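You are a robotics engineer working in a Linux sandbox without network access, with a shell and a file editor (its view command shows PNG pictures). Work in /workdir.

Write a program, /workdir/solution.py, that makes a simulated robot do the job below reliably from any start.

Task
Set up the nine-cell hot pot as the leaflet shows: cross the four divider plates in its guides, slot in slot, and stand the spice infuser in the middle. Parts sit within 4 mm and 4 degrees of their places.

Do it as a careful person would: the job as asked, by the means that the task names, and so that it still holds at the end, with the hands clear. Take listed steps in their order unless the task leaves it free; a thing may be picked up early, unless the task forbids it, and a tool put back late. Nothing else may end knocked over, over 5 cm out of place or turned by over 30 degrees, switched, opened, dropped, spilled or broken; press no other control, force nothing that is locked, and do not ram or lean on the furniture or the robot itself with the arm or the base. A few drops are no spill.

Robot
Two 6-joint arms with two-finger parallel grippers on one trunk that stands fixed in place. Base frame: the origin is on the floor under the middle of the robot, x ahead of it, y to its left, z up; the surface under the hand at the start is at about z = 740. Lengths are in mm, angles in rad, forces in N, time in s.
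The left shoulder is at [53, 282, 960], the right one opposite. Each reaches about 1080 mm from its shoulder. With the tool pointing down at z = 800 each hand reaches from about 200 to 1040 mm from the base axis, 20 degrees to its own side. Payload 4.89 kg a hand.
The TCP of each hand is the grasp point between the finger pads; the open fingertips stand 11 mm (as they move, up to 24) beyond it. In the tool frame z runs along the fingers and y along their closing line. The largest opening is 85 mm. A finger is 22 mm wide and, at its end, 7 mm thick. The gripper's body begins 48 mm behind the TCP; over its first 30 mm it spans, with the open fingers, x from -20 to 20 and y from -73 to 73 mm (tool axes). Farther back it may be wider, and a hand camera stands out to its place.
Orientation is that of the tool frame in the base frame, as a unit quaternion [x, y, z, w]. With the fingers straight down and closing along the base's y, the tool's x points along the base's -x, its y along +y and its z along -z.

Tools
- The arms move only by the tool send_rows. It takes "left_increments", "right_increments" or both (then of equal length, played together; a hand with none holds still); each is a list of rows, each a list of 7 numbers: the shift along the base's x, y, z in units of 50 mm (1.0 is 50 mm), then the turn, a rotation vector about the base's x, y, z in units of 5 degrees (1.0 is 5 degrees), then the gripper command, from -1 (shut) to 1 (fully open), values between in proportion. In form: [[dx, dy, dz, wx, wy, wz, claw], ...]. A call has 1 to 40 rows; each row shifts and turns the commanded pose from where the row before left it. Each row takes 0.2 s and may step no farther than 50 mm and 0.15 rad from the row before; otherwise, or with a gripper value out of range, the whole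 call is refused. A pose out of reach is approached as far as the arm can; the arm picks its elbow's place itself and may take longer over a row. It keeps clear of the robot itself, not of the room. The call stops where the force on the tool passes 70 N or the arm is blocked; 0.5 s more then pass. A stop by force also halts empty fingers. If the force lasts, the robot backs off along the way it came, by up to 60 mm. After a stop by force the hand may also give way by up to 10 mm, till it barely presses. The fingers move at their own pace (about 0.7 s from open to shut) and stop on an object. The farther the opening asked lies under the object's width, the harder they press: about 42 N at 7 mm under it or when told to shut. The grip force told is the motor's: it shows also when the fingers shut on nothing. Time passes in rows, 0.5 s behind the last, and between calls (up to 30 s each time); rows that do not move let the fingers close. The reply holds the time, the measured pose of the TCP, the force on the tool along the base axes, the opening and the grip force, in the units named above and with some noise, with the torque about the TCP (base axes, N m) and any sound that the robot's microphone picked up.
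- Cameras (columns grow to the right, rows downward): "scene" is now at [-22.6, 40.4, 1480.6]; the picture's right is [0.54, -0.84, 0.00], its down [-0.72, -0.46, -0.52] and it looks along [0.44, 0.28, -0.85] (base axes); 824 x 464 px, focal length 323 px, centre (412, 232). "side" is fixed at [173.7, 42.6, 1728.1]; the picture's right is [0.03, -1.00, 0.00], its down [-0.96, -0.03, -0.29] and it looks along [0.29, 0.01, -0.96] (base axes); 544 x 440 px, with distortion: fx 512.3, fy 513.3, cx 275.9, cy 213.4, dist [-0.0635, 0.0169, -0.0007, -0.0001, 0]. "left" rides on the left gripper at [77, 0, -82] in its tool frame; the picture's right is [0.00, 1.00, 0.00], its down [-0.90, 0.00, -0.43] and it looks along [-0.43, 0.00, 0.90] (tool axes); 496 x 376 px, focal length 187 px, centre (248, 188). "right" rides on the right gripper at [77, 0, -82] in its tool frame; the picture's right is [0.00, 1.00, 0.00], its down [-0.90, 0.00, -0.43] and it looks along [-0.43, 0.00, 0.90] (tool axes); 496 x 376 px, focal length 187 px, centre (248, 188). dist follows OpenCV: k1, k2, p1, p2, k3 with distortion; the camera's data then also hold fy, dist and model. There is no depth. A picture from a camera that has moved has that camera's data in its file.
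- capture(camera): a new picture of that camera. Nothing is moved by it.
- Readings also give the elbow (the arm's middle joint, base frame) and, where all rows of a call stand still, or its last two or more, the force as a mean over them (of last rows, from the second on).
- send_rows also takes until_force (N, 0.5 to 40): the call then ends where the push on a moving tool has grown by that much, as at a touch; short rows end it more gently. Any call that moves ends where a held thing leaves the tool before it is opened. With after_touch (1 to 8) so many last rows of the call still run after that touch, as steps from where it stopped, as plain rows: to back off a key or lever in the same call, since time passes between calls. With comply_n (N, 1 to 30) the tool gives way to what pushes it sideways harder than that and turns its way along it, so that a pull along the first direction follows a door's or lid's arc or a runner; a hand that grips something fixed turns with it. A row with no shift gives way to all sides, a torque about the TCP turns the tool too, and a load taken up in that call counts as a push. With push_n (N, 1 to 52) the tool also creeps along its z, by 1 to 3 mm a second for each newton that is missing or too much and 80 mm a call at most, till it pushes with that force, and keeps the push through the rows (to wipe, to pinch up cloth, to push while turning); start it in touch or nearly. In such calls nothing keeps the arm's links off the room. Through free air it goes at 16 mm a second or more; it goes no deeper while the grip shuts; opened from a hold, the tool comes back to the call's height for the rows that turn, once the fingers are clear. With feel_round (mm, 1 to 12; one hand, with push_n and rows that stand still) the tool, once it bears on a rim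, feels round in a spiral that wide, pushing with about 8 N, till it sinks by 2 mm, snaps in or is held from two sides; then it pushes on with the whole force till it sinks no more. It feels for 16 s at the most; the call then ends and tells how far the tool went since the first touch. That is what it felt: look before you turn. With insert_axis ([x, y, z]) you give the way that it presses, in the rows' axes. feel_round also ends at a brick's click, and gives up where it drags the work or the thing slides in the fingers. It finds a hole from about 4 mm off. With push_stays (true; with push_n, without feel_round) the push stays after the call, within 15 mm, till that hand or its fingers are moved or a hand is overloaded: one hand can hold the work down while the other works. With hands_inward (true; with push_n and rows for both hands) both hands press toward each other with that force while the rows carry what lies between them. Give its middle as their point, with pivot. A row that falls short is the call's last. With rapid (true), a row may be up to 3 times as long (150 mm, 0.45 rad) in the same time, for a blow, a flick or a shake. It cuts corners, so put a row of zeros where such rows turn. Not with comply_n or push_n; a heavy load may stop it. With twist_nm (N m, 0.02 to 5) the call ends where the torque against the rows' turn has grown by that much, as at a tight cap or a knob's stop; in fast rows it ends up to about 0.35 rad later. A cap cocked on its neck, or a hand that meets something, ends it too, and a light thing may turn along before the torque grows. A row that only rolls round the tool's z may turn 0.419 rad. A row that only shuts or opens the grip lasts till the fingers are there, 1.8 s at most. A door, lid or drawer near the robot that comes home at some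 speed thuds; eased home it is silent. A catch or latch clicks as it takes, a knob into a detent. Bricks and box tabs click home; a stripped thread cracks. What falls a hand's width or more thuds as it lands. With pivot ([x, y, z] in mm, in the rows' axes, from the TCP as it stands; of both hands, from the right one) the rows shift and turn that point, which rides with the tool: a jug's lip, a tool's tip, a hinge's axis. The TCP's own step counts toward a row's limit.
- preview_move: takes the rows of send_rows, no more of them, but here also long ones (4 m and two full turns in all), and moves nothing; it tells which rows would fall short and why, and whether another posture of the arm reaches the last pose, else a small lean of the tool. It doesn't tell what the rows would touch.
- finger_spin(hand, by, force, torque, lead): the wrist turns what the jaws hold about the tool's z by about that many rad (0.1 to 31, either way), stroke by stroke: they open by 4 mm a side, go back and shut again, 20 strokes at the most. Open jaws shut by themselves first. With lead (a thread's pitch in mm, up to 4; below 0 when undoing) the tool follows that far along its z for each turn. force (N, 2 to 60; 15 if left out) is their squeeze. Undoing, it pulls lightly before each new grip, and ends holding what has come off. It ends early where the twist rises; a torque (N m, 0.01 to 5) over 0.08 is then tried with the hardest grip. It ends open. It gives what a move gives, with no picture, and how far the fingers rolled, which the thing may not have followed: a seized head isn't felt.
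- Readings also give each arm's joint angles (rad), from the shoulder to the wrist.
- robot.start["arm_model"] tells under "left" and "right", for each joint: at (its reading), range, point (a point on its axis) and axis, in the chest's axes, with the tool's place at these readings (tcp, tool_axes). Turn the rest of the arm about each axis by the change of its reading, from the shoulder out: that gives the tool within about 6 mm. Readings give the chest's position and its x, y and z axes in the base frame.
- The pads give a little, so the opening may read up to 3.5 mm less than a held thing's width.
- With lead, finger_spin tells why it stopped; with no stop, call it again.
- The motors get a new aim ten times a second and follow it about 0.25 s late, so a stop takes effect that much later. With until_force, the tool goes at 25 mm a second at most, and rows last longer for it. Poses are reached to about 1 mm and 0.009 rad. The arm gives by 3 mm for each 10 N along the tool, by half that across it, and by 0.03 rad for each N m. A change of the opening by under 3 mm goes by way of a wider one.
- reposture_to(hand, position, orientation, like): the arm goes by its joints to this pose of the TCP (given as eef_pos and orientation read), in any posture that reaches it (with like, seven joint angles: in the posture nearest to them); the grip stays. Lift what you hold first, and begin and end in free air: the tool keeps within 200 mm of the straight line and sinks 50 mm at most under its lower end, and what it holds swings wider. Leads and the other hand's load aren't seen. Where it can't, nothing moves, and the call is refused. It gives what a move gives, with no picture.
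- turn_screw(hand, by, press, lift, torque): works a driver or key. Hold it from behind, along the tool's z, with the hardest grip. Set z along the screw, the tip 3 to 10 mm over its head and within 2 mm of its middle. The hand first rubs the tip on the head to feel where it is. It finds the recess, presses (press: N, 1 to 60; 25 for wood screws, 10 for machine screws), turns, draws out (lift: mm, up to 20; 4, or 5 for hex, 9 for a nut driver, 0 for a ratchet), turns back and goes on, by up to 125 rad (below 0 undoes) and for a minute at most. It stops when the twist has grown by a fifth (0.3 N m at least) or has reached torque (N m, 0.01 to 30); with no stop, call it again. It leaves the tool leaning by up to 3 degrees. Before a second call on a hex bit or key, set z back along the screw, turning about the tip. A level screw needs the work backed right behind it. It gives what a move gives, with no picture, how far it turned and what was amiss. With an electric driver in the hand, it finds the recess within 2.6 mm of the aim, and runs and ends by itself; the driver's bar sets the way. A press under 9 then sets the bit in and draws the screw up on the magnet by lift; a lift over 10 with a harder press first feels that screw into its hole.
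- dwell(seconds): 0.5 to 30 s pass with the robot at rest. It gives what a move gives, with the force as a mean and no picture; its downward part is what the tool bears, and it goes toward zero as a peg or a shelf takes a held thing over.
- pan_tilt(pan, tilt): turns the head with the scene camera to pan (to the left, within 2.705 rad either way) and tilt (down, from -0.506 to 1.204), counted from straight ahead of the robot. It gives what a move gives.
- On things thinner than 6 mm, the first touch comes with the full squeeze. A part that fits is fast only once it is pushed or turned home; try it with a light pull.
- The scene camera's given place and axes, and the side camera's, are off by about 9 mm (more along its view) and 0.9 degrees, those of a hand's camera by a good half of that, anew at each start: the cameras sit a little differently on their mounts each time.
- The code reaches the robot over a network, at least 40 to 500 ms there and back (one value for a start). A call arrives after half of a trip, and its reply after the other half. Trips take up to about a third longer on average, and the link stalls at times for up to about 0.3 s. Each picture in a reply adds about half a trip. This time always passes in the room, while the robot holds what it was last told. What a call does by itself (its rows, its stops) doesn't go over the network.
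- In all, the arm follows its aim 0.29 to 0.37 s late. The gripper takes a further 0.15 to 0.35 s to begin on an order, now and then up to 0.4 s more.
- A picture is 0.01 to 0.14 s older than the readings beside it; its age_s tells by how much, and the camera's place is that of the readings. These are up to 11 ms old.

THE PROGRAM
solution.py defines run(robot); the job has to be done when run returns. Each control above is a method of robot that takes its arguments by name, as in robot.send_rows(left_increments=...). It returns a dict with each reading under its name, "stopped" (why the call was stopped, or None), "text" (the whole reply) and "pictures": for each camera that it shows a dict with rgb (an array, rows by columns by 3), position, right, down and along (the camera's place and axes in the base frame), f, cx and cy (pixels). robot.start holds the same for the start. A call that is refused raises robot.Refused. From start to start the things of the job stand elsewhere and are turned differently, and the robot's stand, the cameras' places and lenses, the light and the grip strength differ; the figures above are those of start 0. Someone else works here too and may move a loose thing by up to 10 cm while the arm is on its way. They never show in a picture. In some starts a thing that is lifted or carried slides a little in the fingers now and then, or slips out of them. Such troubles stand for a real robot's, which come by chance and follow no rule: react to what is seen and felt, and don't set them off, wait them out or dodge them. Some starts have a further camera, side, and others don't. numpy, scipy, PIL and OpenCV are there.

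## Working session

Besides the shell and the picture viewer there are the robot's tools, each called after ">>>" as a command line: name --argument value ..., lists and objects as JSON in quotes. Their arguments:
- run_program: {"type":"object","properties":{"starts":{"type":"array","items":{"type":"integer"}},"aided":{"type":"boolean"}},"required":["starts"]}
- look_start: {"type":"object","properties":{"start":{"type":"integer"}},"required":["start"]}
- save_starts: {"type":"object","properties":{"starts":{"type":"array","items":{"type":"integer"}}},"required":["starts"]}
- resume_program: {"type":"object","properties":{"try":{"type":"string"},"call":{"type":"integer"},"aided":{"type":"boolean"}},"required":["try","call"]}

Start 0 reads:
t: 0.0
left_eef_pos: [657.2, 253.7, 1004.5]
left_orientation: [0.0, 1.0, 0.0, 0.0]
left_ft_force: [-0.5, 0.2, -0.6]
left_wrist_torque: [-0.01, 0.01, 0.0]
left_finger_gap: 84.9
left_finger_force: 0.0
left_joint angles: [0.054, 0.314, 0.0, 1.56, 1.876, 1.571, 0.054]
left_elbow: [189.9, 405.8, 1364.3]
right_eef_pos: [577.9, -263.1, 1020.4]
right_orientation: [0.0, 1.0, 0.0, 0.0]
right_ft_force: [0.4, -0.3, 0.4]
right_wrist_torque: [-0.05, -0.01, -0.03]
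right_finger_gap: 85.0
right_finger_force: 0.0
right_joint angles: [0.044, 0.12, 0.0, 1.759, 1.88, 1.571, 0.044]
right_elbow: [110.3, -412.7, 1385.8]
chest position: [-0.1, -0.0, 959.9]
chest axes: [[1.0, 0.0, 0.0], [0.0, 1.0, 0.0], [0.0, 0.0, 1.0]]
head pan, tilt: [0.565, 1.019]
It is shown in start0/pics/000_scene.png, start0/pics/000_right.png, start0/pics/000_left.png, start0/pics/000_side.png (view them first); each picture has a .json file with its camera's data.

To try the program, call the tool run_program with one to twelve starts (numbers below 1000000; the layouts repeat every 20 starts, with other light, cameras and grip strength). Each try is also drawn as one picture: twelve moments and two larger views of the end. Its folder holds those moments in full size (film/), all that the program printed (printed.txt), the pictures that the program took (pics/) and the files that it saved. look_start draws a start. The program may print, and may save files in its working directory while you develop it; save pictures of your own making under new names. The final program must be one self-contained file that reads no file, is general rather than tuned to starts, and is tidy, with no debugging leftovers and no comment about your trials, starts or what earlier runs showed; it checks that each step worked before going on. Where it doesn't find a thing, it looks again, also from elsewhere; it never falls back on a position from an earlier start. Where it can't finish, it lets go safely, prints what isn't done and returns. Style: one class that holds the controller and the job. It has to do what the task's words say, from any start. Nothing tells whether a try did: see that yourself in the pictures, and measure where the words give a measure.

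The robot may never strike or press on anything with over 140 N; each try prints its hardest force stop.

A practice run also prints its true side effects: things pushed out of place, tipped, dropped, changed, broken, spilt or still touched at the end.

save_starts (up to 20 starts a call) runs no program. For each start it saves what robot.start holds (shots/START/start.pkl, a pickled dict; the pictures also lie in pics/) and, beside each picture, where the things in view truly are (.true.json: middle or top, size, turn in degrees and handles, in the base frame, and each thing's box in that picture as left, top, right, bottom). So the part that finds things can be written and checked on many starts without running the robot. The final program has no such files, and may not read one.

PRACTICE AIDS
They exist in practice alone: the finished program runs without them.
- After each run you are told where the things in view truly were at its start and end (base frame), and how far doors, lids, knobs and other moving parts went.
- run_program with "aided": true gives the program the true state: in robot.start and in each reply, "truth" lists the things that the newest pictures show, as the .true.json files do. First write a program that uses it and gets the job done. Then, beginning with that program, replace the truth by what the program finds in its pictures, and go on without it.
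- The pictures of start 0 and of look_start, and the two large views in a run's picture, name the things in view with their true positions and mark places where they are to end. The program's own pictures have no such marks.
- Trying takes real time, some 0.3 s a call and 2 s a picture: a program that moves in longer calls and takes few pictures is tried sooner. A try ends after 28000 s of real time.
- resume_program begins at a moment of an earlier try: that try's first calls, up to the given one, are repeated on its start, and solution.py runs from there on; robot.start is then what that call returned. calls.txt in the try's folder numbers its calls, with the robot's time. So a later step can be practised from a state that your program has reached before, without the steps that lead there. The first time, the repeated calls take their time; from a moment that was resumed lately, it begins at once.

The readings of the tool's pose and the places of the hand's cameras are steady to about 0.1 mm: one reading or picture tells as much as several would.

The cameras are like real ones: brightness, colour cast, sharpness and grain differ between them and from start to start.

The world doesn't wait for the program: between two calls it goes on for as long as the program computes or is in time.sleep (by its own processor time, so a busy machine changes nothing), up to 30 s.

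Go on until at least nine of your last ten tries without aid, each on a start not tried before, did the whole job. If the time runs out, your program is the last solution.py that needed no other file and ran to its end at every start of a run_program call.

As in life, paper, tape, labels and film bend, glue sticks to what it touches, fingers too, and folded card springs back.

```bash
cd /workdir; ls -laR . | head -50; cat start0/pics/*.json; nproc; free -g; python3 -c "import cv2, scipy, numpy; print(cv2.__version__, scipy.__version__, numpy.__version__)"; pip list 2>/dev/null
```

```text
.:
total 16
drwxr-xr-x  4 agent agent 4096 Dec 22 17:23 .
drwxr-xr-x 22 root  root  4096 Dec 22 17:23 ..
drwxr-xr-x  2 agent agent 4096 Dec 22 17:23 pics
drwxr-xr-x  3 agent agent 4096 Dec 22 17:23 start0

./pics:
total 8
drwxr-xr-x 2 agent agent 4096 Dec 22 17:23 .
drwxr-xr-x 4 agent agent 4096 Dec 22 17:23 ..

./start0:
total 12
drwxr-xr-x 3 agent agent 4096 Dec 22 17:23 .
drwxr-xr-x 4 agent agent 4096 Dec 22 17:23 ..
drwxr-xr-x 2 agent agent 4096 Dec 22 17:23 pics

./start0/pics:
total 1288
drwxr-xr-x 2 agent agent   4096 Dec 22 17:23 .
drwxr-xr-x 3 agent agent   4096 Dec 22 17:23 ..
-rw-r--r-- 1 agent agent    191 Jan  1  1970 000_left.json
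-rw-r--r-- 1 agent agent 223430 Jan  1  1970 000_left.png
-rw-r--r-- 1 agent agent    193 Jan  1  1970 000_right.json
-rw-r--r-- 1 agent agent 251991 Jan  1  1970 000_right.png
-rw-r--r-- 1 agent agent    195 Jan  1  1970 000_scene.json
-rw-r--r-- 1 agent agent 507917 Jan  1  1970 000_scene.png
-rw-r--r-- 1 agent agent    272 Jan  1  1970 000_side.json
-rw-r--r-- 1 agent agent 300451 Jan  1  1970 000_side.png
{"position": [579.8, 253.9, 1086.1], "right": [0.0008, 1.0, 0.0004], "down": [0.9026, -0.0009, 0.4305], "along": [0.4305, -0.0, -0.9026], "f": 186.8, "cx": 248.0, "cy": 188.0, "age_s": 0.087}{"position": [501.1, -263.4, 1102.7], "right": [0.001, 1.0, 0.0002], "down": [0.9027, -0.001, 0.4303], "along": [0.4303, -0.0002, -0.9027], "f": 186.8, "cx": 248.0, "cy": 188.0, "age_s": 0.081}{"position": [-22.6, 40.4, 1480.6], "right": [0.5364, -0.8439, 0.0], "down": [-0.7186, -0.4568, -0.5244], "along": [0.4425, 0.2813, -0.8515], "f": 323.0, "cx": 412.0, "cy": 232.0, "age_s": 0.096}{"position": [173.7, 42.6, 1728.1], "right": [0.028, -0.9996, 0.0], "down": [-0.958, -0.0268, -0.2854], "along": [0.2853, 0.008, -0.9584], "f": 512.3, "cx": 275.9, "cy": 213.4, "fy": 513.3, "dist": [-0.0635, 0.0169, -0.0007, -0.0001, 0], "model": "radial", "age_s": 0.075}2
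               total        used        free      shared  buff/cache   available
Mem:               3           0           3           0           0           3
Swap:              0           0           0
4.12.0 1.16.1 2.3.5
```

View /workdir/start0/pics/000_scene.png

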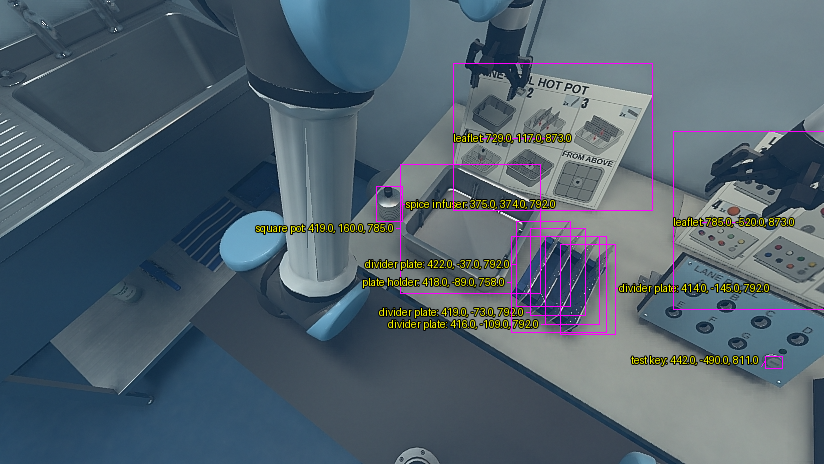

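View /workdir/start0/pics/000_right.png

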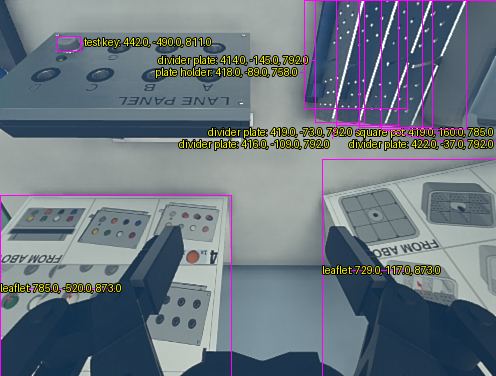

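View /workdir/start0/pics/000_left.png

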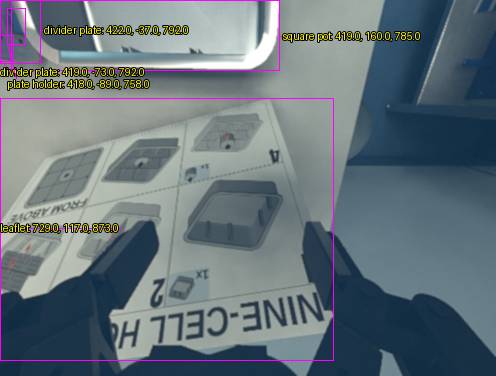

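View /workdir/start0/pics/000_side.png

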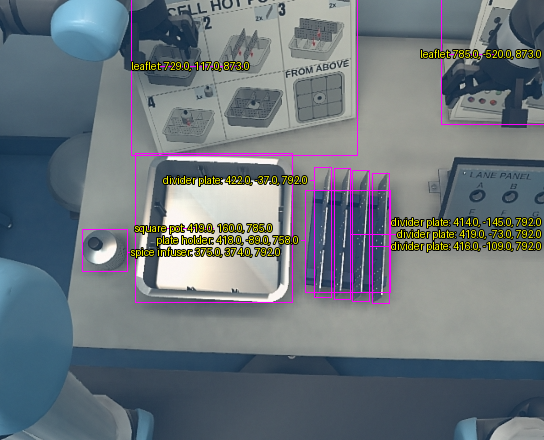

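>>> save_starts --starts '[0,1,2,3,4,5,6,7,8,9,10,11,12,13,14,15,16,17,18,19]'

```text
shots/0: start.pkl, pics/000_scene.true.json, pics/000_right.true.json, pics/000_left.true.json, pics/000_side.true.json
shots/1: start.pkl, pics/000_scene.true.json, pics/000_right.true.json, pics/000_left.true.json, pics/000_side.true.json
shots/2: start.pkl, pics/000_scene.true.json, pics/000_right.true.json, pics/000_left.true.json, pics/000_side.true.json
shots/3: start.pkl, pics/000_scene.true.json, pics/000_right.true.json, pics/000_left.true.json, pics/000_side.true.json
shots/4: start.pkl, pics/000_scene.true.json, pics/000_right.true.json, pics/000_left.true.json, pics/000_side.true.json
shots/5: start.pkl, pics/000_scene.true.json, pics/000_right.true.json, pics/000_left.true.json, pics/000_side.true.json
shots/6: start.pkl, pics/000_scene.true.json, pics/000_right.true.json, pics/000_left.true.json, pics/000_side.true.json
shots/7: start.pkl, pics/000_scene.true.json, pics/000_right.true.json, pics/000_left.true.json, pics/000_side.true.json
shots/8: start.pkl, pics/000_scene.true.json, pics/000_right.true.json, pics/000_left.true.json, pics/000_side.true.json
shots/9: start.pkl, pics/000_scene.true.json, pics/000_right.true.json, pics/000_left.true.json, pics/000_side.true.json
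shots/10: start.pkl, pics/000_scene.true.json, pics/000_right.true.json, pics/000_left.true.json, pics/000_side.true.json
shots/11: start.pkl, pics/000_scene.true.json, pics/000_right.true.json, pics/000_left.true.json, pics/000_side.true.json
shots/12: start.pkl, pics/000_scene.true.json, pics/000_right.true.json, pics/000_left.true.json, pics/000_side.true.json
shots/13: start.pkl, pics/000_scene.true.json, pics/000_right.true.json, pics/000_left.true.json, pics/000_side.true.json
shots/14: start.pkl, pics/000_scene.true.json, pics/000_right.true.json, pics/000_left.true.json, pics/000_side.true.json
shots/15: start.pkl, pics/000_scene.true.json, pics/000_right.true.json, pics/000_left.true.json, pics/000_side.true.json
shots/16: start.pkl, pics/000_scene.true.json, pics/000_right.true.json, pics/000_left.true.json, pics/000_side.true.json
shots/17: start.pkl, pics/000_scene.true.json, pics/000_right.true.json, pics/000_left.true.json, pics/000_side.true.json
shots/18: start.pkl, pics/000_scene.true.json, pics/000_right.true.json, pics/000_left.true.json, pics/000_side.true.json
shots/19: start.pkl, pics/000_scene.true.json, pics/000_right.true.json, pics/000_left.true.json, pics/000_side.true.json
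```

```bash
cd /workdir; ls shots/0 shots/0/pics; cat shots/0/pics/000_scene.true.json; echo; python3 -c "
import pickle
d=pickle.load(open('shots/0/start.pkl','rb'))
for k,v in d.items():
    if k=='pictures':
        for c,p in v.items(): print(c,{a:(b if a!='rgb' else b.shape) for a,b in p.items()})
    else: print(k,':',v)
"
```

```text
shots/0:
pics
start.pkl

shots/0/pics:
000_left.json
000_left.png
000_left.true.json
000_right.json
000_right.png
000_right.true.json
000_scene.json
000_scene.png
000_scene.true.json
000_side.json
000_side.png
000_side.true.json
{"time_s": 0.0, "things": [{"name": "square pot", "centre": [419.0, 160.0, 785.0], "size": [270.0, 270.0, 90.0], "yaw": -91.0, "tilt": 0, "foot_top_z": [740.0, 830.0], "box": [400, 164, 540, 293]}, {"name": "divider plate", "centre": [422.0, -37.0, 792.0], "size": [237.0, 2.0, 80.0], "yaw": -4.0, "tilt": 2, "foot_top_z": [752.0, 832.0], "box": [516, 221, 570, 306]}, {"name": "divider plate", "centre": [419.0, -73.0, 792.0], "size": [237.0, 2.0, 80.0], "yaw": -4.0, "tilt": 2, "foot_top_z": [752.0, 832.0], "box": [530, 228, 585, 315]}, {"name": "divider plate", "centre": [416.0, -109.0, 792.0], "size": [237.0, 2.0, 80.0], "yaw": -4.0, "tilt": 178, "foot_top_z": [752.0, 832.0], "box": [545, 236, 599, 324]}, {"name": "divider plate", "centre": [414.0, -145.0, 792.0], "size": [237.0, 2.0, 80.0], "yaw": -4.0, "tilt": 178, "foot_top_z": [752.0, 832.0], "box": [560, 244, 615, 334]}, {"name": "spice infuser", "centre": [375.0, 374.0, 792.0], "size": [66.0, 66.0, 104.0], "yaw": -179.0, "tilt": 0, "foot_top_z": [740.0, 844.0], "box": [376, 186, 402, 221]}, {"name": "leaflet", "centre": [729.0, 117.0, 873.0], "size": [420.0, 193.0, 265.0], "yaw": -76.0, "tilt": 0, "foot_top_z": [740.0, 1005.0], "box": [453, 63, 652, 210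]}, {"name": "test key", "centre": [442.0, -490.0, 811.0], "handles": [[438.0, -490.0, 814.0]], "moves": "slides", "axis": [0.82, 0.0, -0.57], "now": -0.0, "shut_open": [0.0, 3.0], "box": [765, 356, 782, 368]}, {"name": "plate holder", "centre": [418.0, -89.0, 758.0], "size": [150.0, 190.0, 36.0], "yaw": -94.0, "tilt": 0, "foot_top_z": [740.0, 776.0], "box": [511, 236, 606, 332]}, {"name": "leaflet", "centre": [785.0, -520.0, 873.0], "size": [420.0, 193.0, 265.0], "yaw": -90.0, "tilt": 0, "foot_top_z": [740.0, 1005.0], "box": [673, 131, 824, 309]}]}
stopped : None
text : t: 0.0
left_eef_pos: [657.2, 253.7, 1004.5]
left_orientation: [0.0, 1.0, 0.0, 0.0]
left_ft_force: [-0.5, 0.2, -0.6]
left_wrist_torque: [-0.01, 0.01, 0.0]
left_finger_gap: 84.9
left_finger_force: 0.0
left_joint angles: [0.054, 0.314, 0.0, 1.56, 1.876, 1.571, 0.054]
left_elbow: [189.9, 405.8, 1364.3]
right_eef_pos: [577.9, -263.1, 1020.4]
right_orientation: [0.0, 1.0, 0.0, 0.0]
right_ft_force: [0.4, -0.3, 0.4]
right_wrist_torque: [-0.05, -0.01, -0.03]
right_finger_gap: 85.0
right_finger_force: 0.0
right_joint angles: [0.044, 0.12, 0.0, 1.759, 1.88, 1.571, 0.044]
right_elbow: [110.3, -412.7, 1385.8]
chest position: [-0.1, -0.0, 959.9]
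chest axes: [[1.0, 0.0, 0.0], [0.0, 1.0, 0.0], [0.0, 0.0, 1.0]]
head pan, tilt: [0.565, 1.019]
t : 0.0
left_eef_pos : [657.2, 253.7, 1004.5]
left_orientation : [0.0, 1.0, 0.0, 0.0]
left_ft_force : [-0.5, 0.2, -0.6]
left_wrist_torque : [-0.01, 0.01, 0.0]
left_finger_gap : 84.9
left_finger_force : 0.0
left_joint angles : [0.054, 0.314, 0.0, 1.56, 1.876, 1.571, 0.054]
left_elbow : [189.9, 405.8, 1364.3]
right_eef_pos : [577.9, -263.1, 1020.4]
right_orientation : [0.0, 1.0, 0.0, 0.0]
right_ft_force : [0.4, -0.3, 0.4]
right_wrist_torque : [-0.05, -0.01, -0.03]
right_finger_gap : 85.0
right_finger_force : 0.0
right_joint angles : [0.044, 0.12, 0.0, 1.759, 1.88, 1.571, 0.044]
right_elbow : [110.3, -412.7, 1385.8]
chest position : [-0.1, -0.0, 959.9]
chest axes : [[1.0, 0.0, 0.0], [0.0, 1.0, 0.0], [0.0, 0.0, 1.0]]
head pan, tilt : [0.565, 1.019]
scene {'position': array([ -22.6,   40.4, 1480.6]), 'right': array([ 0.5364, -0.8439,  0.    ]), 'down': array([-0.7186, -0.4568, -0.5244]), 'along': array([ 0.4425,  0.2813, -0.8515]), 'f': 323.0, 'cx': 412.0, 'cy': 232.0, 'age_s': 0.096, 'rgb': (464, 824, 3)}
right {'position': array([ 501.1, -263.4, 1102.7]), 'right': array([1.e-03, 1.e+00, 2.e-04]), 'down': array([ 0.9027, -0.001 ,  0.4303]), 'along': array([ 4.303e-01, -2.000e-04, -9.027e-01]), 'f': 186.8, 'cx': 248.0, 'cy': 188.0, 'age_s': 0.081, 'rgb': (376, 496, 3)}
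left {'position': array([ 579.8,  253.9, 1086.1]), 'right': array([8.e-04, 1.e+00, 4.e-04]), 'down': array([ 9.026e-01, -9.000e-04,  4.305e-01]), 'along': array([ 0.4305, -0.    , -0.9026]), 'f': 186.8, 'cx': 248.0, 'cy': 188.0, 'age_s': 0.087, 'rgb': (376, 496, 3)}
side {'position': array([ 173.7,   42.6, 1728.1]), 'right': array([ 0.028 , -0.9996,  0.    ]), 'down': array([-0.958 , -0.0268, -0.2854]), 'along': array([ 0.2853,  0.008 , -0.9584]), 'f': 512.3, 'cx': 275.9, 'cy': 213.4, 'fy': 513.3, 'dist': array([-0.0635,  0.0169, -0.0007, -0.0001,  0.    ]), 'model': 'radial', 'age_s': 0.075, 'rgb': (440, 544, 3)}
arm_model : {'left': {'at': [0.05393, 0.31451, 0.0, 1.56085, 1.87553, 1.5708, 0.05393], 'range': [[-2.96706, 2.96706], [-1.65806, 1.95477], [0.0, 0.0], [0.03491, 2.86234], [-1.15192, 4.76475], [-2.96706, 2.96706], [-3.05433, 3.05433]], 'point': [[60.0, 420.0, 0.0], [52.6, 282.2, 0.0], [52.6, 282.2, 0.0], [190.9, 405.9, 404.1], [564.3, 385.8, 286.6], [557.5, 258.9, 286.6], [657.3, 253.5, 186.6]], 'axis': [[0.0, 0.0, -1.0], [0.0539, 0.9985, 0.0], [0.0, 0.0, 0.0], [0.0539, 0.9985, 0.0], [-0.0539, -0.9985, 0.0], [0.9985, -0.0539, 0.0], [0.0, 0.0, 1.0]], 'slides': [False, False, False, False, False, False, False], 'tcp': [657.3, 253.5, 44.5], 'tool_axes': [[-1.0, 0.0, 0.0], [0.0, 1.0, 0.0], [0.0, 0.0, -1.0]]}, 'right': {'at': [0.04416, 0.1206, 0.0, 1.75982, 1.88042, 1.5708, 0.04416], 'range': [[-2.96706, 2.96706], [-1.65806, 1.95477], [0.0, 0.0], [0.03491, 2.86234], [-1.15192, 4.76475], [-2.96706, 2.96706], [-3.05433, 3.05433]], 'point': [[60.0, -420.0, 0.0], [53.9, -282.1, 0.0], [53.9, -282.1, 0.0], [110.8, -410.8, 421.9], [483.8, -394.3, 302.4], [478.2, -267.4, 302.4], [578.1, -263.0, 202.4]], 'axis': [[0.0, 0.0, 1.0], [-0.0442, 0.999, 0.0], [0.0, 0.0, 0.0], [-0.0442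, 0.999, 0.0], [0.0442, -0.999, 0.0], [-0.999, -0.0442, 0.0], [0.0, 0.0, -1.0]], 'slides': [False, False, False, False, False, False, False], 'tcp': [578.1, -263.0, 60.4], 'tool_axes': [[-1.0, 0.0, 0.0], [0.0, 1.0, 0.0], [0.0, 0.0, -1.0]]}}
```

```bash
cd /workdir; python3 -c "
import pickle,json,glob
for s in range(20):
    d=pickle.load(open(f'shots/{s}/start.pkl','rb'))
    print('==',s,list(d['pictures']),d['left_eef_pos'],d['right_eef_pos'],d['head pan, tilt'],d['chest position'], [round(p['f']) for p in d['pictures'].values()], d['pictures']['scene']['position'])
    seen={}
    for f in glob.glob(f'shots/{s}/pics/*.true.json'):
        for t in json.load(open(f))['things']:
            seen[(t['name'],tuple(t['centre']))]=t
    for k,t in sorted(seen.items()):
        print('   ',t['name'],t['centre'],t.get('size'),t.get('yaw'),t.get('tilt'),t.get('foot_top_z'))
"
```

```text
== 0 ['scene', 'right', 'left', 'side'] [657.2, 253.7, 1004.5] [577.9, -263.1, 1020.4] [0.565, 1.019] [-0.1, -0.0, 959.9] [323, 187, 187, 512] [ -22.6   40.4 1480.6]
    divider plate [414.0, -145.0, 792.0] [237.0, 2.0, 80.0] -4.0 178 [752.0, 832.0]
    divider plate [416.0, -109.0, 792.0] [237.0, 2.0, 80.0] -4.0 178 [752.0, 832.0]
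    divider plate [419.0, -73.0, 792.0] [237.0, 2.0, 80.0] -4.0 2 [752.0, 832.0]
    divider plate [422.0, -37.0, 792.0] [237.0, 2.0, 80.0] -4.0 2 [752.0, 832.0]
    leaflet [729.0, 117.0, 873.0] [420.0, 193.0, 265.0] -76.0 0 [740.0, 1005.0]
    leaflet [785.0, -520.0, 873.0] [420.0, 193.0, 265.0] -90.0 0 [740.0, 1005.0]
    plate holder [418.0, -89.0, 758.0] [150.0, 190.0, 36.0] -94.0 0 [740.0, 776.0]
    spice infuser [375.0, 374.0, 792.0] [66.0, 66.0, 104.0] -179.0 0 [740.0, 844.0]
    square pot [419.0, 160.0, 785.0] [270.0, 270.0, 90.0] -91.0 0 [740.0, 830.0]
    test key [442.0, -490.0, 811.0] None None None None
== 1 ['scene', 'right', 'left', 'side'] [530.1, 182.3, 1079.9] [594.5, -224.9, 1008.4] [0.244, 0.974] [0.0, 0.1, 959.9] [294, 187, 187, 509] [  -9.9   19.  1484. ]
    divider plate [486.0, -176.0, 792.0] [237.0, 2.0, 80.0] -13.0 178 [752.0, 832.0]
    divider plate [494.0, -141.0, 792.0] [237.0, 2.0, 80.0] -13.0 178 [752.0, 832.0]
    divider plate [502.0, -105.0, 792.0] [237.0, 2.0, 80.0] -13.0 2 [752.0, 832.0]
    divider plate [510.0, -70.0, 792.0] [237.0, 2.0, 80.0] -13.0 2 [752.0, 832.0]
    leaflet [780.0, 196.0, 873.0] [420.0, 193.0, 265.0] -87.0 0 [740.0, 1005.0]
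    leaflet [835.0, -520.0, 873.0] [420.0, 193.0, 265.0] -90.0 0 [740.0, 1005.0]
    plate holder [498.0, -122.0, 758.0] [150.0, 190.0, 36.0] -103.0 0 [740.0, 776.0]
    spice infuser [445.0, 362.0, 792.0] [66.0, 66.0, 104.0] 139.0 0 [740.0, 844.0]
    square pot [454.0, 155.0, 785.0] [270.0, 270.0, 90.0] -89.0 0 [740.0, 830.0]
    test key [492.0, -490.0, 811.0] None None None None
== 2 ['scene', 'right', 'left', 'side'] [663.5, 292.7, 1012.9] [513.4, -225.2, 1087.1] [0.108, 1.077] [-0.1, 0.0, 960.0] [309, 187, 187, 560] [ -15.8    7.6 1476.3]
    divider plate [327.0, -43.0, 792.0] [237.0, 2.0, 80.0] 7.0 2 [752.0, 832.0]
    divider plate [331.0, -78.0, 792.0] [237.0, 2.0, 80.0] 7.0 2 [752.0, 832.0]
    divider plate [336.0, -114.0, 792.0] [237.0, 2.0, 80.0] 7.0 178 [752.0, 832.0]
    divider plate [340.0, -150.0, 792.0] [237.0, 2.0, 80.0] 7.0 178 [752.0, 832.0]
    leaflet [724.0, 147.0, 873.0] [420.0, 193.0, 265.0] -99.0 0 [740.0, 1005.0]
    plate holder [333.0, -95.0, 758.0] [150.0, 190.0, 36.0] -83.0 0 [740.0, 776.0]
    spice infuser [437.0, 361.0, 792.0] [66.0, 66.0, 104.0] -154.0 0 [740.0, 844.0]
    square pot [381.0, 155.0, 785.0] [270.0, 270.0, 90.0] -92.0 0 [740.0, 830.0]
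    test key [442.0, -490.0, 811.0] None None None None
== 3 ['scene', 'right', 'left', 'side'] [641.4, 482.3, 1074.5] [556.7, -65.7, 1017.4] [0.38, 1.031] [0.1, -0.0, 960.1] [318, 187, 187, 427] [ -17.1   27.6 1479.6]
    divider plate [348.0, 46.0, 792.0] [237.0, 2.0, 80.0] 4.0 2 [752.0, 832.0]
    divider plate [350.0, 10.0, 792.0] [237.0, 2.0, 80.0] 4.0 2 [752.0, 832.0]
    divider plate [353.0, -26.0, 792.0] [237.0, 2.0, 80.0] 4.0 178 [752.0, 832.0]
    divider plate [355.0, -62.0, 792.0] [237.0, 2.0, 80.0] 4.0 178 [752.0, 832.0]
    leaflet [678.0, 192.0, 873.0] [420.0, 193.0, 265.0] -76.0 0 [740.0, 1005.0]
    plate holder [351.0, -7.0, 758.0] [150.0, 190.0, 36.0] -86.0 0 [740.0, 776.0]
    spice infuser [468.0, 483.0, 792.0] [66.0, 66.0, 104.0] 155.0 0 [740.0, 844.0]
    square pot [377.0, 257.0, 785.0] [270.0, 270.0, 90.0] -92.0 0 [740.0, 830.0]
    test key [442.0, -390.0, 811.0] None None None None
== 4 ['scene', 'right', 'left', 'side'] [616.2, 277.7, 1037.0] [652.0, -341.6, 1076.3] [0.15, 1.009] [0.2, 0.2, 960.2] [366, 187, 187, 560] [ -10.9   11.4 1481.4]
    divider plate [429.0, -212.0, 792.0] [237.0, 2.0, 80.0] -19.0 178 [752.0, 832.0]
    divider plate [441.0, -178.0, 792.0] [237.0, 2.0, 80.0] -19.0 178 [752.0, 832.0]
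    divider plate [452.0, -144.0, 792.0] [237.0, 2.0, 80.0] -19.0 2 [752.0, 832.0]
    divider plate [464.0, -110.0, 792.0] [237.0, 2.0, 80.0] -19.0 2 [752.0, 832.0]
    leaflet [788.0, 94.0, 873.0] [420.0, 193.0, 265.0] -81.0 0 [740.0, 1005.0]
    leaflet [835.0, -570.0, 873.0] [420.0, 193.0, 265.0] -90.0 0 [740.0, 1005.0]
    plate holder [447.0, -160.0, 758.0] [150.0, 190.0, 36.0] -109.0 0 [740.0, 776.0]
    spice infuser [473.0, 321.0, 792.0] [66.0, 66.0, 104.0] 145.0 0 [740.0, 844.0]
    square pot [440.0, 122.0, 785.0] [270.0, 270.0, 90.0] -89.0 0 [740.0, 830.0]
    test key [492.0, -540.0, 811.0] None None None None
== 5 ['scene', 'right', 'left', 'side'] [636.7, 137.6, 1023.5] [617.2, -423.7, 1031.5] [0.099, 1.025] [-0.1, 0.2, 960.0] [323, 187, 187, 463] [ -11.6    7.4 1480.1]
    blue lane button [521.0, -744.0, 764.0] [24.0, 24.0, 36.0] -90.0 0 [746.0, 782.0]
    divider plate [484.0, -149.0, 792.0] [237.0, 2.0, 80.0] 12.0 2 [752.0, 832.0]
    divider plate [491.0, -185.0, 792.0] [237.0, 2.0, 80.0] 12.0 2 [752.0, 832.0]
    divider plate [499.0, -220.0, 792.0] [237.0, 2.0, 80.0] 12.0 178 [752.0, 832.0]
    divider plate [506.0, -255.0, 792.0] [237.0, 2.0, 80.0] 12.0 178 [752.0, 832.0]
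    leaflet [796.0, 55.0, 873.0] [420.0, 193.0, 265.0] -97.0 0 [740.0, 1005.0]
    leaflet [835.0, -620.0, 873.0] [420.0, 193.0, 265.0] -90.0 0 [740.0, 1005.0]
    plate holder [495.0, -201.0, 758.0] [150.0, 190.0, 36.0] -78.0 0 [740.0, 776.0]
    spice infuser [346.0, 297.0, 792.0] [66.0, 66.0, 104.0] 72.0 0 [740.0, 844.0]
    square pot [419.0, 59.0, 785.0] [270.0, 270.0, 90.0] -87.0 0 [740.0, 830.0]
    test key [492.0, -590.0, 811.0] None None None None
== 6 ['scene', 'right', 'left', 'side'] [505.1, 243.6, 1091.0] [530.0, -182.0, 1099.5] [0.136, 0.955] [0.2, 0.0, 960.0] [379, 187, 187, 462] [  -7.    10.8 1485.5]
    divider plate [489.0, -150.0, 792.0] [237.0, 2.0, 80.0] -30.0 178 [752.0, 832.0]
    divider plate [508.0, -119.0, 792.0] [237.0, 2.0, 80.0] -30.0 178 [752.0, 832.0]
    divider plate [526.0, -88.0, 792.0] [237.0, 2.0, 80.0] -30.0 2 [752.0, 832.0]
    divider plate [544.0, -57.0, 792.0] [237.0, 2.0, 80.0] -30.0 2 [752.0, 832.0]
    leaflet [781.0, 114.0, 873.0] [420.0, 193.0, 265.0] -88.0 0 [740.0, 1005.0]
    plate holder [517.0, -102.0, 758.0] [150.0, 190.0, 36.0] -120.0 0 [740.0, 776.0]
    spice infuser [494.0, 382.0, 792.0] [66.0, 66.0, 104.0] 160.0 0 [740.0, 844.0]
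    square pot [495.0, 179.0, 785.0] [270.0, 270.0, 90.0] -86.0 0 [740.0, 830.0]
    test key [492.0, -490.0, 811.0] None None None None
== 7 ['scene', 'right', 'left', 'side'] [653.7, 151.1, 1008.8] [566.5, -239.8, 1070.9] [0.112, 1.018] [-0.1, -0.1, 960.1] [358, 187, 187, 465] [ -11.2    8.3 1480.8]
    divider plate [395.0, -219.0, 792.0] [237.0, 2.0, 80.0] -13.0 178 [752.0, 832.0]
    divider plate [403.0, -184.0, 792.0] [237.0, 2.0, 80.0] -13.0 178 [752.0, 832.0]
    divider plate [410.0, -149.0, 792.0] [237.0, 2.0, 80.0] -13.0 2 [752.0, 832.0]
    divider plate [418.0, -113.0, 792.0] [237.0, 2.0, 80.0] -13.0 2 [752.0, 832.0]
    leaflet [714.0, 51.0, 873.0] [420.0, 193.0, 265.0] -83.0 0 [740.0, 1005.0]
    plate holder [407.0, -165.0, 758.0] [150.0, 190.0, 36.0] -103.0 0 [740.0, 776.0]
    spice infuser [324.0, 312.0, 792.0] [66.0, 66.0, 104.0] 109.0 0 [740.0, 844.0]
    square pot [417.0, 111.0, 785.0] [270.0, 270.0, 90.0] -87.0 0 [740.0, 830.0]
    test key [442.0, -540.0, 811.0] None None None None
== 8 ['scene', 'right', 'left', 'side'] [667.1, 299.1, 1003.4] [588.7, -270.6, 1030.9] [0.059, 1.051] [-0.0, 0.1, 959.9] [372, 187, 187, 451] [ -13.4    4.3 1478.2]
    divider plate [333.0, -158.0, 792.0] [237.0, 2.0, 80.0] -6.0 178 [752.0, 832.0]
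    divider plate [337.0, -122.0, 792.0] [237.0, 2.0, 80.0] -6.0 178 [752.0, 832.0]
    divider plate [341.0, -86.0, 792.0] [237.0, 2.0, 80.0] -6.0 2 [752.0, 832.0]
    divider plate [345.0, -50.0, 792.0] [237.0, 2.0, 80.0] -6.0 2 [752.0, 832.0]
    leaflet [773.0, 63.0, 873.0] [420.0, 193.0, 265.0] -91.0 0 [740.0, 1005.0]
    leaflet [785.0, -520.0, 873.0] [420.0, 193.0, 265.0] -90.0 0 [740.0, 1005.0]
    plate holder [339.0, -103.0, 758.0] [150.0, 190.0, 36.0] -96.0 0 [740.0, 776.0]
    spice infuser [480.0, 364.0, 792.0] [66.0, 66.0, 104.0] -65.0 0 [740.0, 844.0]
    square pot [436.0, 158.0, 785.0] [270.0, 270.0, 90.0] -89.0 0 [740.0, 830.0]
    test key [442.0, -490.0, 811.0] None None None None
== 9 ['scene', 'right', 'left', 'side'] [660.2, 364.6, 1027.6] [610.1, -256.6, 1023.1] [0.187, 1.023] [-0.1, -0.1, 960.0] [340, 187, 187, 361] [ -12.4   13.9 1480.4]
    divider plate [391.0, -69.0, 792.0] [237.0, 2.0, 80.0] 3.0 2 [752.0, 832.0]
    divider plate [393.0, -105.0, 792.0] [237.0, 2.0, 80.0] 3.0 2 [752.0, 832.0]
    divider plate [395.0, -141.0, 792.0] [237.0, 2.0, 80.0] 3.0 178 [752.0, 832.0]
    divider plate [397.0, -177.0, 792.0] [237.0, 2.0, 80.0] 3.0 178 [752.0, 832.0]
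    leaflet [733.0, 199.0, 873.0] [420.0, 193.0, 265.0] -82.0 0 [740.0, 1005.0]
    leaflet [785.0, -520.0, 873.0] [420.0, 193.0, 265.0] -90.0 0 [740.0, 1005.0]
    plate holder [394.0, -121.0, 758.0] [150.0, 190.0, 36.0] -87.0 0 [740.0, 776.0]
    spice infuser [517.0, 367.0, 792.0] [66.0, 66.0, 104.0] 126.0 0 [740.0, 844.0]
    square pot [416.0, 170.0, 785.0] [270.0, 270.0, 90.0] -90.0 0 [740.0, 830.0]
    test key [442.0, -490.0, 811.0] None None None None
== 10 ['scene', 'right', 'left', 'side'] [612.3, 291.1, 1104.2] [569.8, -187.3, 1023.9] [0.375, 1.08] [0.1, 0.0, 959.8] [366, 187, 187, 426] [ -20.4   25.9 1476.1]
    divider plate [375.0, -151.0, 792.0] [237.0, 2.0, 80.0] -9.0 178 [752.0, 832.0]
    divider plate [380.0, -116.0, 792.0] [237.0, 2.0, 80.0] -9.0 178 [752.0, 832.0]
    divider plate [386.0, -80.0, 792.0] [237.0, 2.0, 80.0] -9.0 2 [752.0, 832.0]
    divider plate [391.0, -45.0, 792.0] [237.0, 2.0, 80.0] -9.0 2 [752.0, 832.0]
    leaflet [744.0, 192.0, 873.0] [420.0, 193.0, 265.0] -94.0 0 [740.0, 1005.0]
    leaflet [785.0, -520.0, 873.0] [420.0, 193.0, 265.0] -90.0 0 [740.0, 1005.0]
    plate holder [383.0, -97.0, 758.0] [150.0, 190.0, 36.0] -99.0 0 [740.0, 776.0]
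    spice infuser [346.0, 383.0, 792.0] [66.0, 66.0, 104.0] -77.0 0 [740.0, 844.0]
    square pot [402.0, 160.0, 785.0] [270.0, 270.0, 90.0] -86.0 0 [740.0, 830.0]
    test key [442.0, -490.0, 811.0] None None None None
== 11 ['scene', 'right', 'left', 'side'] [514.1, 223.1, 1068.3] [533.3, -172.8, 1078.9] [0.211, 1.018] [0.0, 0.1, 959.7] [331, 187, 187, 405] [ -12.4   15.7 1480.6]
    divider plate [489.0, -203.0, 792.0] [237.0, 2.0, 80.0] -19.0 178 [752.0, 832.0]
    divider plate [501.0, -168.0, 792.0] [237.0, 2.0, 80.0] -19.0 178 [752.0, 832.0]
    divider plate [512.0, -134.0, 792.0] [237.0, 2.0, 80.0] -19.0 2 [752.0, 832.0]
    divider plate [524.0, -100.0, 792.0] [237.0, 2.0, 80.0] -19.0 2 [752.0, 832.0]
    leaflet [778.0, 153.0, 873.0] [420.0, 193.0, 265.0] -89.0 0 [740.0, 1005.0]
    plate holder [507.0, -150.0, 758.0] [150.0, 190.0, 36.0] -109.0 0 [740.0, 776.0]
    spice infuser [377.0, 367.0, 792.0] [66.0, 66.0, 104.0] 80.0 0 [740.0, 844.0]
    square pot [403.0, 174.0, 785.0] [270.0, 270.0, 90.0] 91.0 0 [740.0, 830.0]
== 12 ['scene', 'right', 'left', 'side'] [533.0, 266.2, 1059.6] [532.7, -174.2, 1099.8] [0.389, 1.056] [0.2, 0.1, 960.1] [309, 187, 187, 466] [ -19.1   27.5 1477.8]
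    divider plate [374.0, -133.0, 792.0] [237.0, 2.0, 80.0] -4.0 178 [752.0, 832.0]
    divider plate [376.0, -97.0, 792.0] [237.0, 2.0, 80.0] -4.0 178 [752.0, 832.0]
    divider plate [378.0, -61.0, 792.0] [237.0, 2.0, 80.0] -4.0 2 [752.0, 832.0]
    divider plate [381.0, -25.0, 792.0] [237.0, 2.0, 80.0] -4.0 2 [752.0, 832.0]
    leaflet [710.0, 164.0, 873.0] [420.0, 193.0, 265.0] -92.0 0 [740.0, 1005.0]
    plate holder [377.0, -78.0, 758.0] [150.0, 190.0, 36.0] -94.0 0 [740.0, 776.0]
    spice infuser [334.0, 384.0, 792.0] [66.0, 66.0, 104.0] -80.0 0 [740.0, 844.0]
    square pot [445.0, 174.0, 785.0] [270.0, 270.0, 90.0] -90.0 0 [740.0, 830.0]
    test key [442.0, -490.0, 811.0] None None None None
== 13 ['scene', 'right', 'left', 'side'] [512.9, 431.1, 1095.6] [546.7, -123.7, 1051.9] [0.412, 0.977] [-0.1, 0.1, 959.9] [322, 187, 187, 504] [ -14.3   31.3 1483.8]
    divider plate [467.0, -57.0, 792.0] [237.0, 2.0, 80.0] -4.0 178 [752.0, 832.0]
    divider plate [470.0, -21.0, 792.0] [237.0, 2.0, 80.0] -4.0 178 [752.0, 832.0]
    divider plate [473.0, 15.0, 792.0] [237.0, 2.0, 80.0] -4.0 2 [752.0, 832.0]
    divider plate [476.0, 51.0, 792.0] [237.0, 2.0, 80.0] -4.0 2 [752.0, 832.0]
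    leaflet [731.0, 124.0, 873.0] [420.0, 193.0, 265.0] -83.0 0 [740.0, 1005.0]
    plate holder [472.0, -2.0, 758.0] [150.0, 190.0, 36.0] -94.0 0 [740.0, 776.0]
    spice infuser [380.0, 476.0, 792.0] [66.0, 66.0, 104.0] 166.0 0 [740.0, 844.0]
    square pot [438.0, 258.0, 785.0] [270.0, 270.0, 90.0] -90.0 0 [740.0, 830.0]
    test key [492.0, -390.0, 811.0] None None None None
== 14 ['scene', 'right', 'left', 'side'] [449.4, 399.0, 1093.5] [548.2, -117.3, 1071.2] [0.173, 1.065] [-0.1, 0.1, 960.0] [292, 187, 187, 447] [ -15.4   12.2 1477.3]
    divider plate [318.0, -104.0, 792.0] [237.0, 2.0, 80.0] -16.0 178 [752.0, 832.0]
    divider plate [327.0, -69.0, 792.0] [237.0, 2.0, 80.0] -16.0 178 [752.0, 832.0]
    divider plate [337.0, -35.0, 792.0] [237.0, 2.0, 80.0] -16.0 2 [752.0, 832.0]
    divider plate [347.0, 0.0, 792.0] [237.0, 2.0, 80.0] -16.0 2 [752.0, 832.0]
    leaflet [679.0, 159.0, 873.0] [420.0, 193.0, 265.0] -95.0 0 [740.0, 1005.0]
    plate holder [333.0, -51.0, 758.0] [150.0, 190.0, 36.0] -106.0 0 [740.0, 776.0]
    spice infuser [476.0, 446.0, 792.0] [66.0, 66.0, 104.0] 97.0 0 [740.0, 844.0]
    square pot [382.0, 243.0, 785.0] [270.0, 270.0, 90.0] -95.0 0 [740.0, 830.0]
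    test key [442.0, -440.0, 811.0] None None None None
== 15 ['scene', 'right', 'left', 'side'] [699.4, 350.9, 1037.9] [535.0, -167.1, 1104.0] [0.248, 1.033] [0.0, 0.1, 960.1] [374, 187, 187, 421] [ -14.2   18.2 1479.5]
    divider plate [477.0, -43.0, 792.0] [237.0, 2.0, 80.0] 3.0 2 [752.0, 832.0]
    divider plate [478.0, -79.0, 792.0] [237.0, 2.0, 80.0] 3.0 2 [752.0, 832.0]
    divider plate [480.0, -115.0, 792.0] [237.0, 2.0, 80.0] 3.0 178 [752.0, 832.0]
    divider plate [482.0, -151.0, 792.0] [237.0, 2.0, 80.0] 3.0 178 [752.0, 832.0]
    leaflet [726.0, 157.0, 873.0] [420.0, 193.0, 265.0] -92.0 0 [740.0, 1005.0]
    plate holder [479.0, -96.0, 758.0] [150.0, 190.0, 36.0] -87.0 0 [740.0, 776.0]
    spice infuser [384.0, 403.0, 792.0] [66.0, 66.0, 104.0] -71.0 0 [740.0, 844.0]
    square pot [387.0, 189.0, 785.0] [270.0, 270.0, 90.0] 172.0 0 [740.0, 830.0]
    test key [442.0, -490.0, 811.0] None None None None
== 16 ['scene', 'right', 'left', 'side'] [688.6, 268.7, 1002.8] [548.2, -272.3, 1029.2] [0.195, 0.993] [0.2, 0.0, 960.0] [289, 187, 187, 412] [ -10.4   15.  1482.5]
    divider plate [471.0, -179.0, 792.0] [237.0, 2.0, 80.0] -7.0 178 [752.0, 832.0]
    divider plate [475.0, -143.0, 792.0] [237.0, 2.0, 80.0] -7.0 178 [752.0, 832.0]
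    divider plate [479.0, -107.0, 792.0] [237.0, 2.0, 80.0] -7.0 2 [752.0, 832.0]
    divider plate [483.0, -71.0, 792.0] [237.0, 2.0, 80.0] -7.0 2 [752.0, 832.0]
    leaflet [762.0, 122.0, 873.0] [420.0, 193.0, 265.0] -94.0 0 [740.0, 1005.0]
    leaflet [835.0, -520.0, 873.0] [420.0, 193.0, 265.0] -90.0 0 [740.0, 1005.0]
    plate holder [477.0, -124.0, 758.0] [150.0, 190.0, 36.0] -97.0 0 [740.0, 776.0]
    spice infuser [419.0, 387.0, 792.0] [66.0, 66.0, 104.0] 61.0 0 [740.0, 844.0]
    square pot [447.0, 175.0, 785.0] [270.0, 270.0, 90.0] -84.0 0 [740.0, 830.0]
    test key [492.0, -490.0, 811.0] None None None None
== 17 ['scene', 'right', 'left', 'side'] [531.1, 272.8, 1079.2] [526.9, -191.0, 1087.3] [0.124, 1.044] [0.1, -0.0, 960.0] [328, 187, 187, 525] [ -13.2    9.1 1478.8]
    divider plate [346.0, -47.0, 792.0] [237.0, 2.0, 80.0] 16.0 2 [752.0, 832.0]
    divider plate [356.0, -81.0, 792.0] [237.0, 2.0, 80.0] 16.0 2 [752.0, 832.0]
    divider plate [366.0, -116.0, 792.0] [237.0, 2.0, 80.0] 16.0 178 [752.0, 832.0]
    divider plate [376.0, -151.0, 792.0] [237.0, 2.0, 80.0] 16.0 178 [752.0, 832.0]
    leaflet [695.0, 64.0, 873.0] [420.0, 193.0, 265.0] -86.0 0 [740.0, 1005.0]
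    plate holder [361.0, -97.0, 758.0] [150.0, 190.0, 36.0] -74.0 0 [740.0, 776.0]
    spice infuser [439.0, 369.0, 792.0] [66.0, 66.0, 104.0] -161.0 0 [740.0, 844.0]
    square pot [415.0, 163.0, 785.0] [270.0, 270.0, 90.0] -94.0 0 [740.0, 830.0]
    test key [442.0, -490.0, 811.0] None None None None
== 18 ['scene', 'right', 'left', 'side'] [549.8, 109.2, 1073.1] [622.0, -431.7, 1088.3] [0.003, 0.956] [0.1, -0.0, 959.8] [351, 187, 187, 524] [-6.3000e+00  2.0000e-01  1.4855e+03]
    divider plate [459.0, -146.0, 792.0] [237.0, 2.0, 80.0] 20.0 2 [752.0, 832.0]
    divider plate [471.0, -180.0, 792.0] [237.0, 2.0, 80.0] 20.0 2 [752.0, 832.0]
    divider plate [483.0, -214.0, 792.0] [237.0, 2.0, 80.0] 20.0 178 [752.0, 832.0]
    divider plate [495.0, -248.0, 792.0] [237.0, 2.0, 80.0] 20.0 178 [752.0, 832.0]
    leaflet [808.0, 27.0, 873.0] [420.0, 193.0, 265.0] -82.0 0 [740.0, 1005.0]
    leaflet [885.0, -620.0, 873.0] [420.0, 193.0, 265.0] -90.0 0 [740.0, 1005.0]
    plate holder [476.0, -196.0, 758.0] [150.0, 190.0, 36.0] -70.0 0 [740.0, 776.0]
    spice infuser [514.0, 281.0, 792.0] [66.0, 66.0, 104.0] 138.0 0 [740.0, 844.0]
    square pot [516.0, 70.0, 785.0] [270.0, 270.0, 90.0] -90.0 0 [740.0, 830.0]
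    test key [542.0, -590.0, 811.0] None None None None
== 19 ['scene', 'right', 'left', 'side'] [563.3, 265.1, 1058.5] [633.0, -275.1, 1021.7] [0.265, 1.049] [0.1, 0.0, 960.0] [342, 187, 187, 494] [ -15.6   19.2 1478.4]
    divider plate [435.0, -159.0, 792.0] [237.0, 2.0, 80.0] -17.0 178 [752.0, 832.0]
    divider plate [445.0, -124.0, 792.0] [237.0, 2.0, 80.0] -17.0 178 [752.0, 832.0]
    divider plate [456.0, -90.0, 792.0] [237.0, 2.0, 80.0] -17.0 2 [752.0, 832.0]
    divider plate [466.0, -55.0, 792.0] [237.0, 2.0, 80.0] -17.0 2 [752.0, 832.0]
    leaflet [724.0, 163.0, 873.0] [420.0, 193.0, 265.0] -87.0 0 [740.0, 1005.0]
    leaflet [785.0, -520.0, 873.0] [420.0, 193.0, 265.0] -90.0 0 [740.0, 1005.0]
    plate holder [451.0, -106.0, 758.0] [150.0, 190.0, 36.0] -107.0 0 [740.0, 776.0]
    spice infuser [366.0, 368.0, 792.0] [66.0, 66.0, 104.0] -57.0 0 [740.0, 844.0]
    square pot [374.0, 155.0, 785.0] [270.0, 270.0, 90.0] -89.0 0 [740.0, 830.0]
    test key [442.0, -490.0, 811.0] None None None None
```

```bash
cd /workdir; mkdir -p tmp; python3 -c "
import cv2,numpy as np
for k in range(4):
    ims=[cv2.imread(f'shots/{s}/pics/000_scene.png') for s in range(k*6,min(20,k*6+6))]
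    while len(ims)<6: ims.append(np.zeros_like(ims[0]))
    cv2.imwrite(f'tmp/scene{k}.png',np.vstack([np.hstack(ims[i:i+2]) for i in (0,2,4)]))
"
```

```text
(no output)
```

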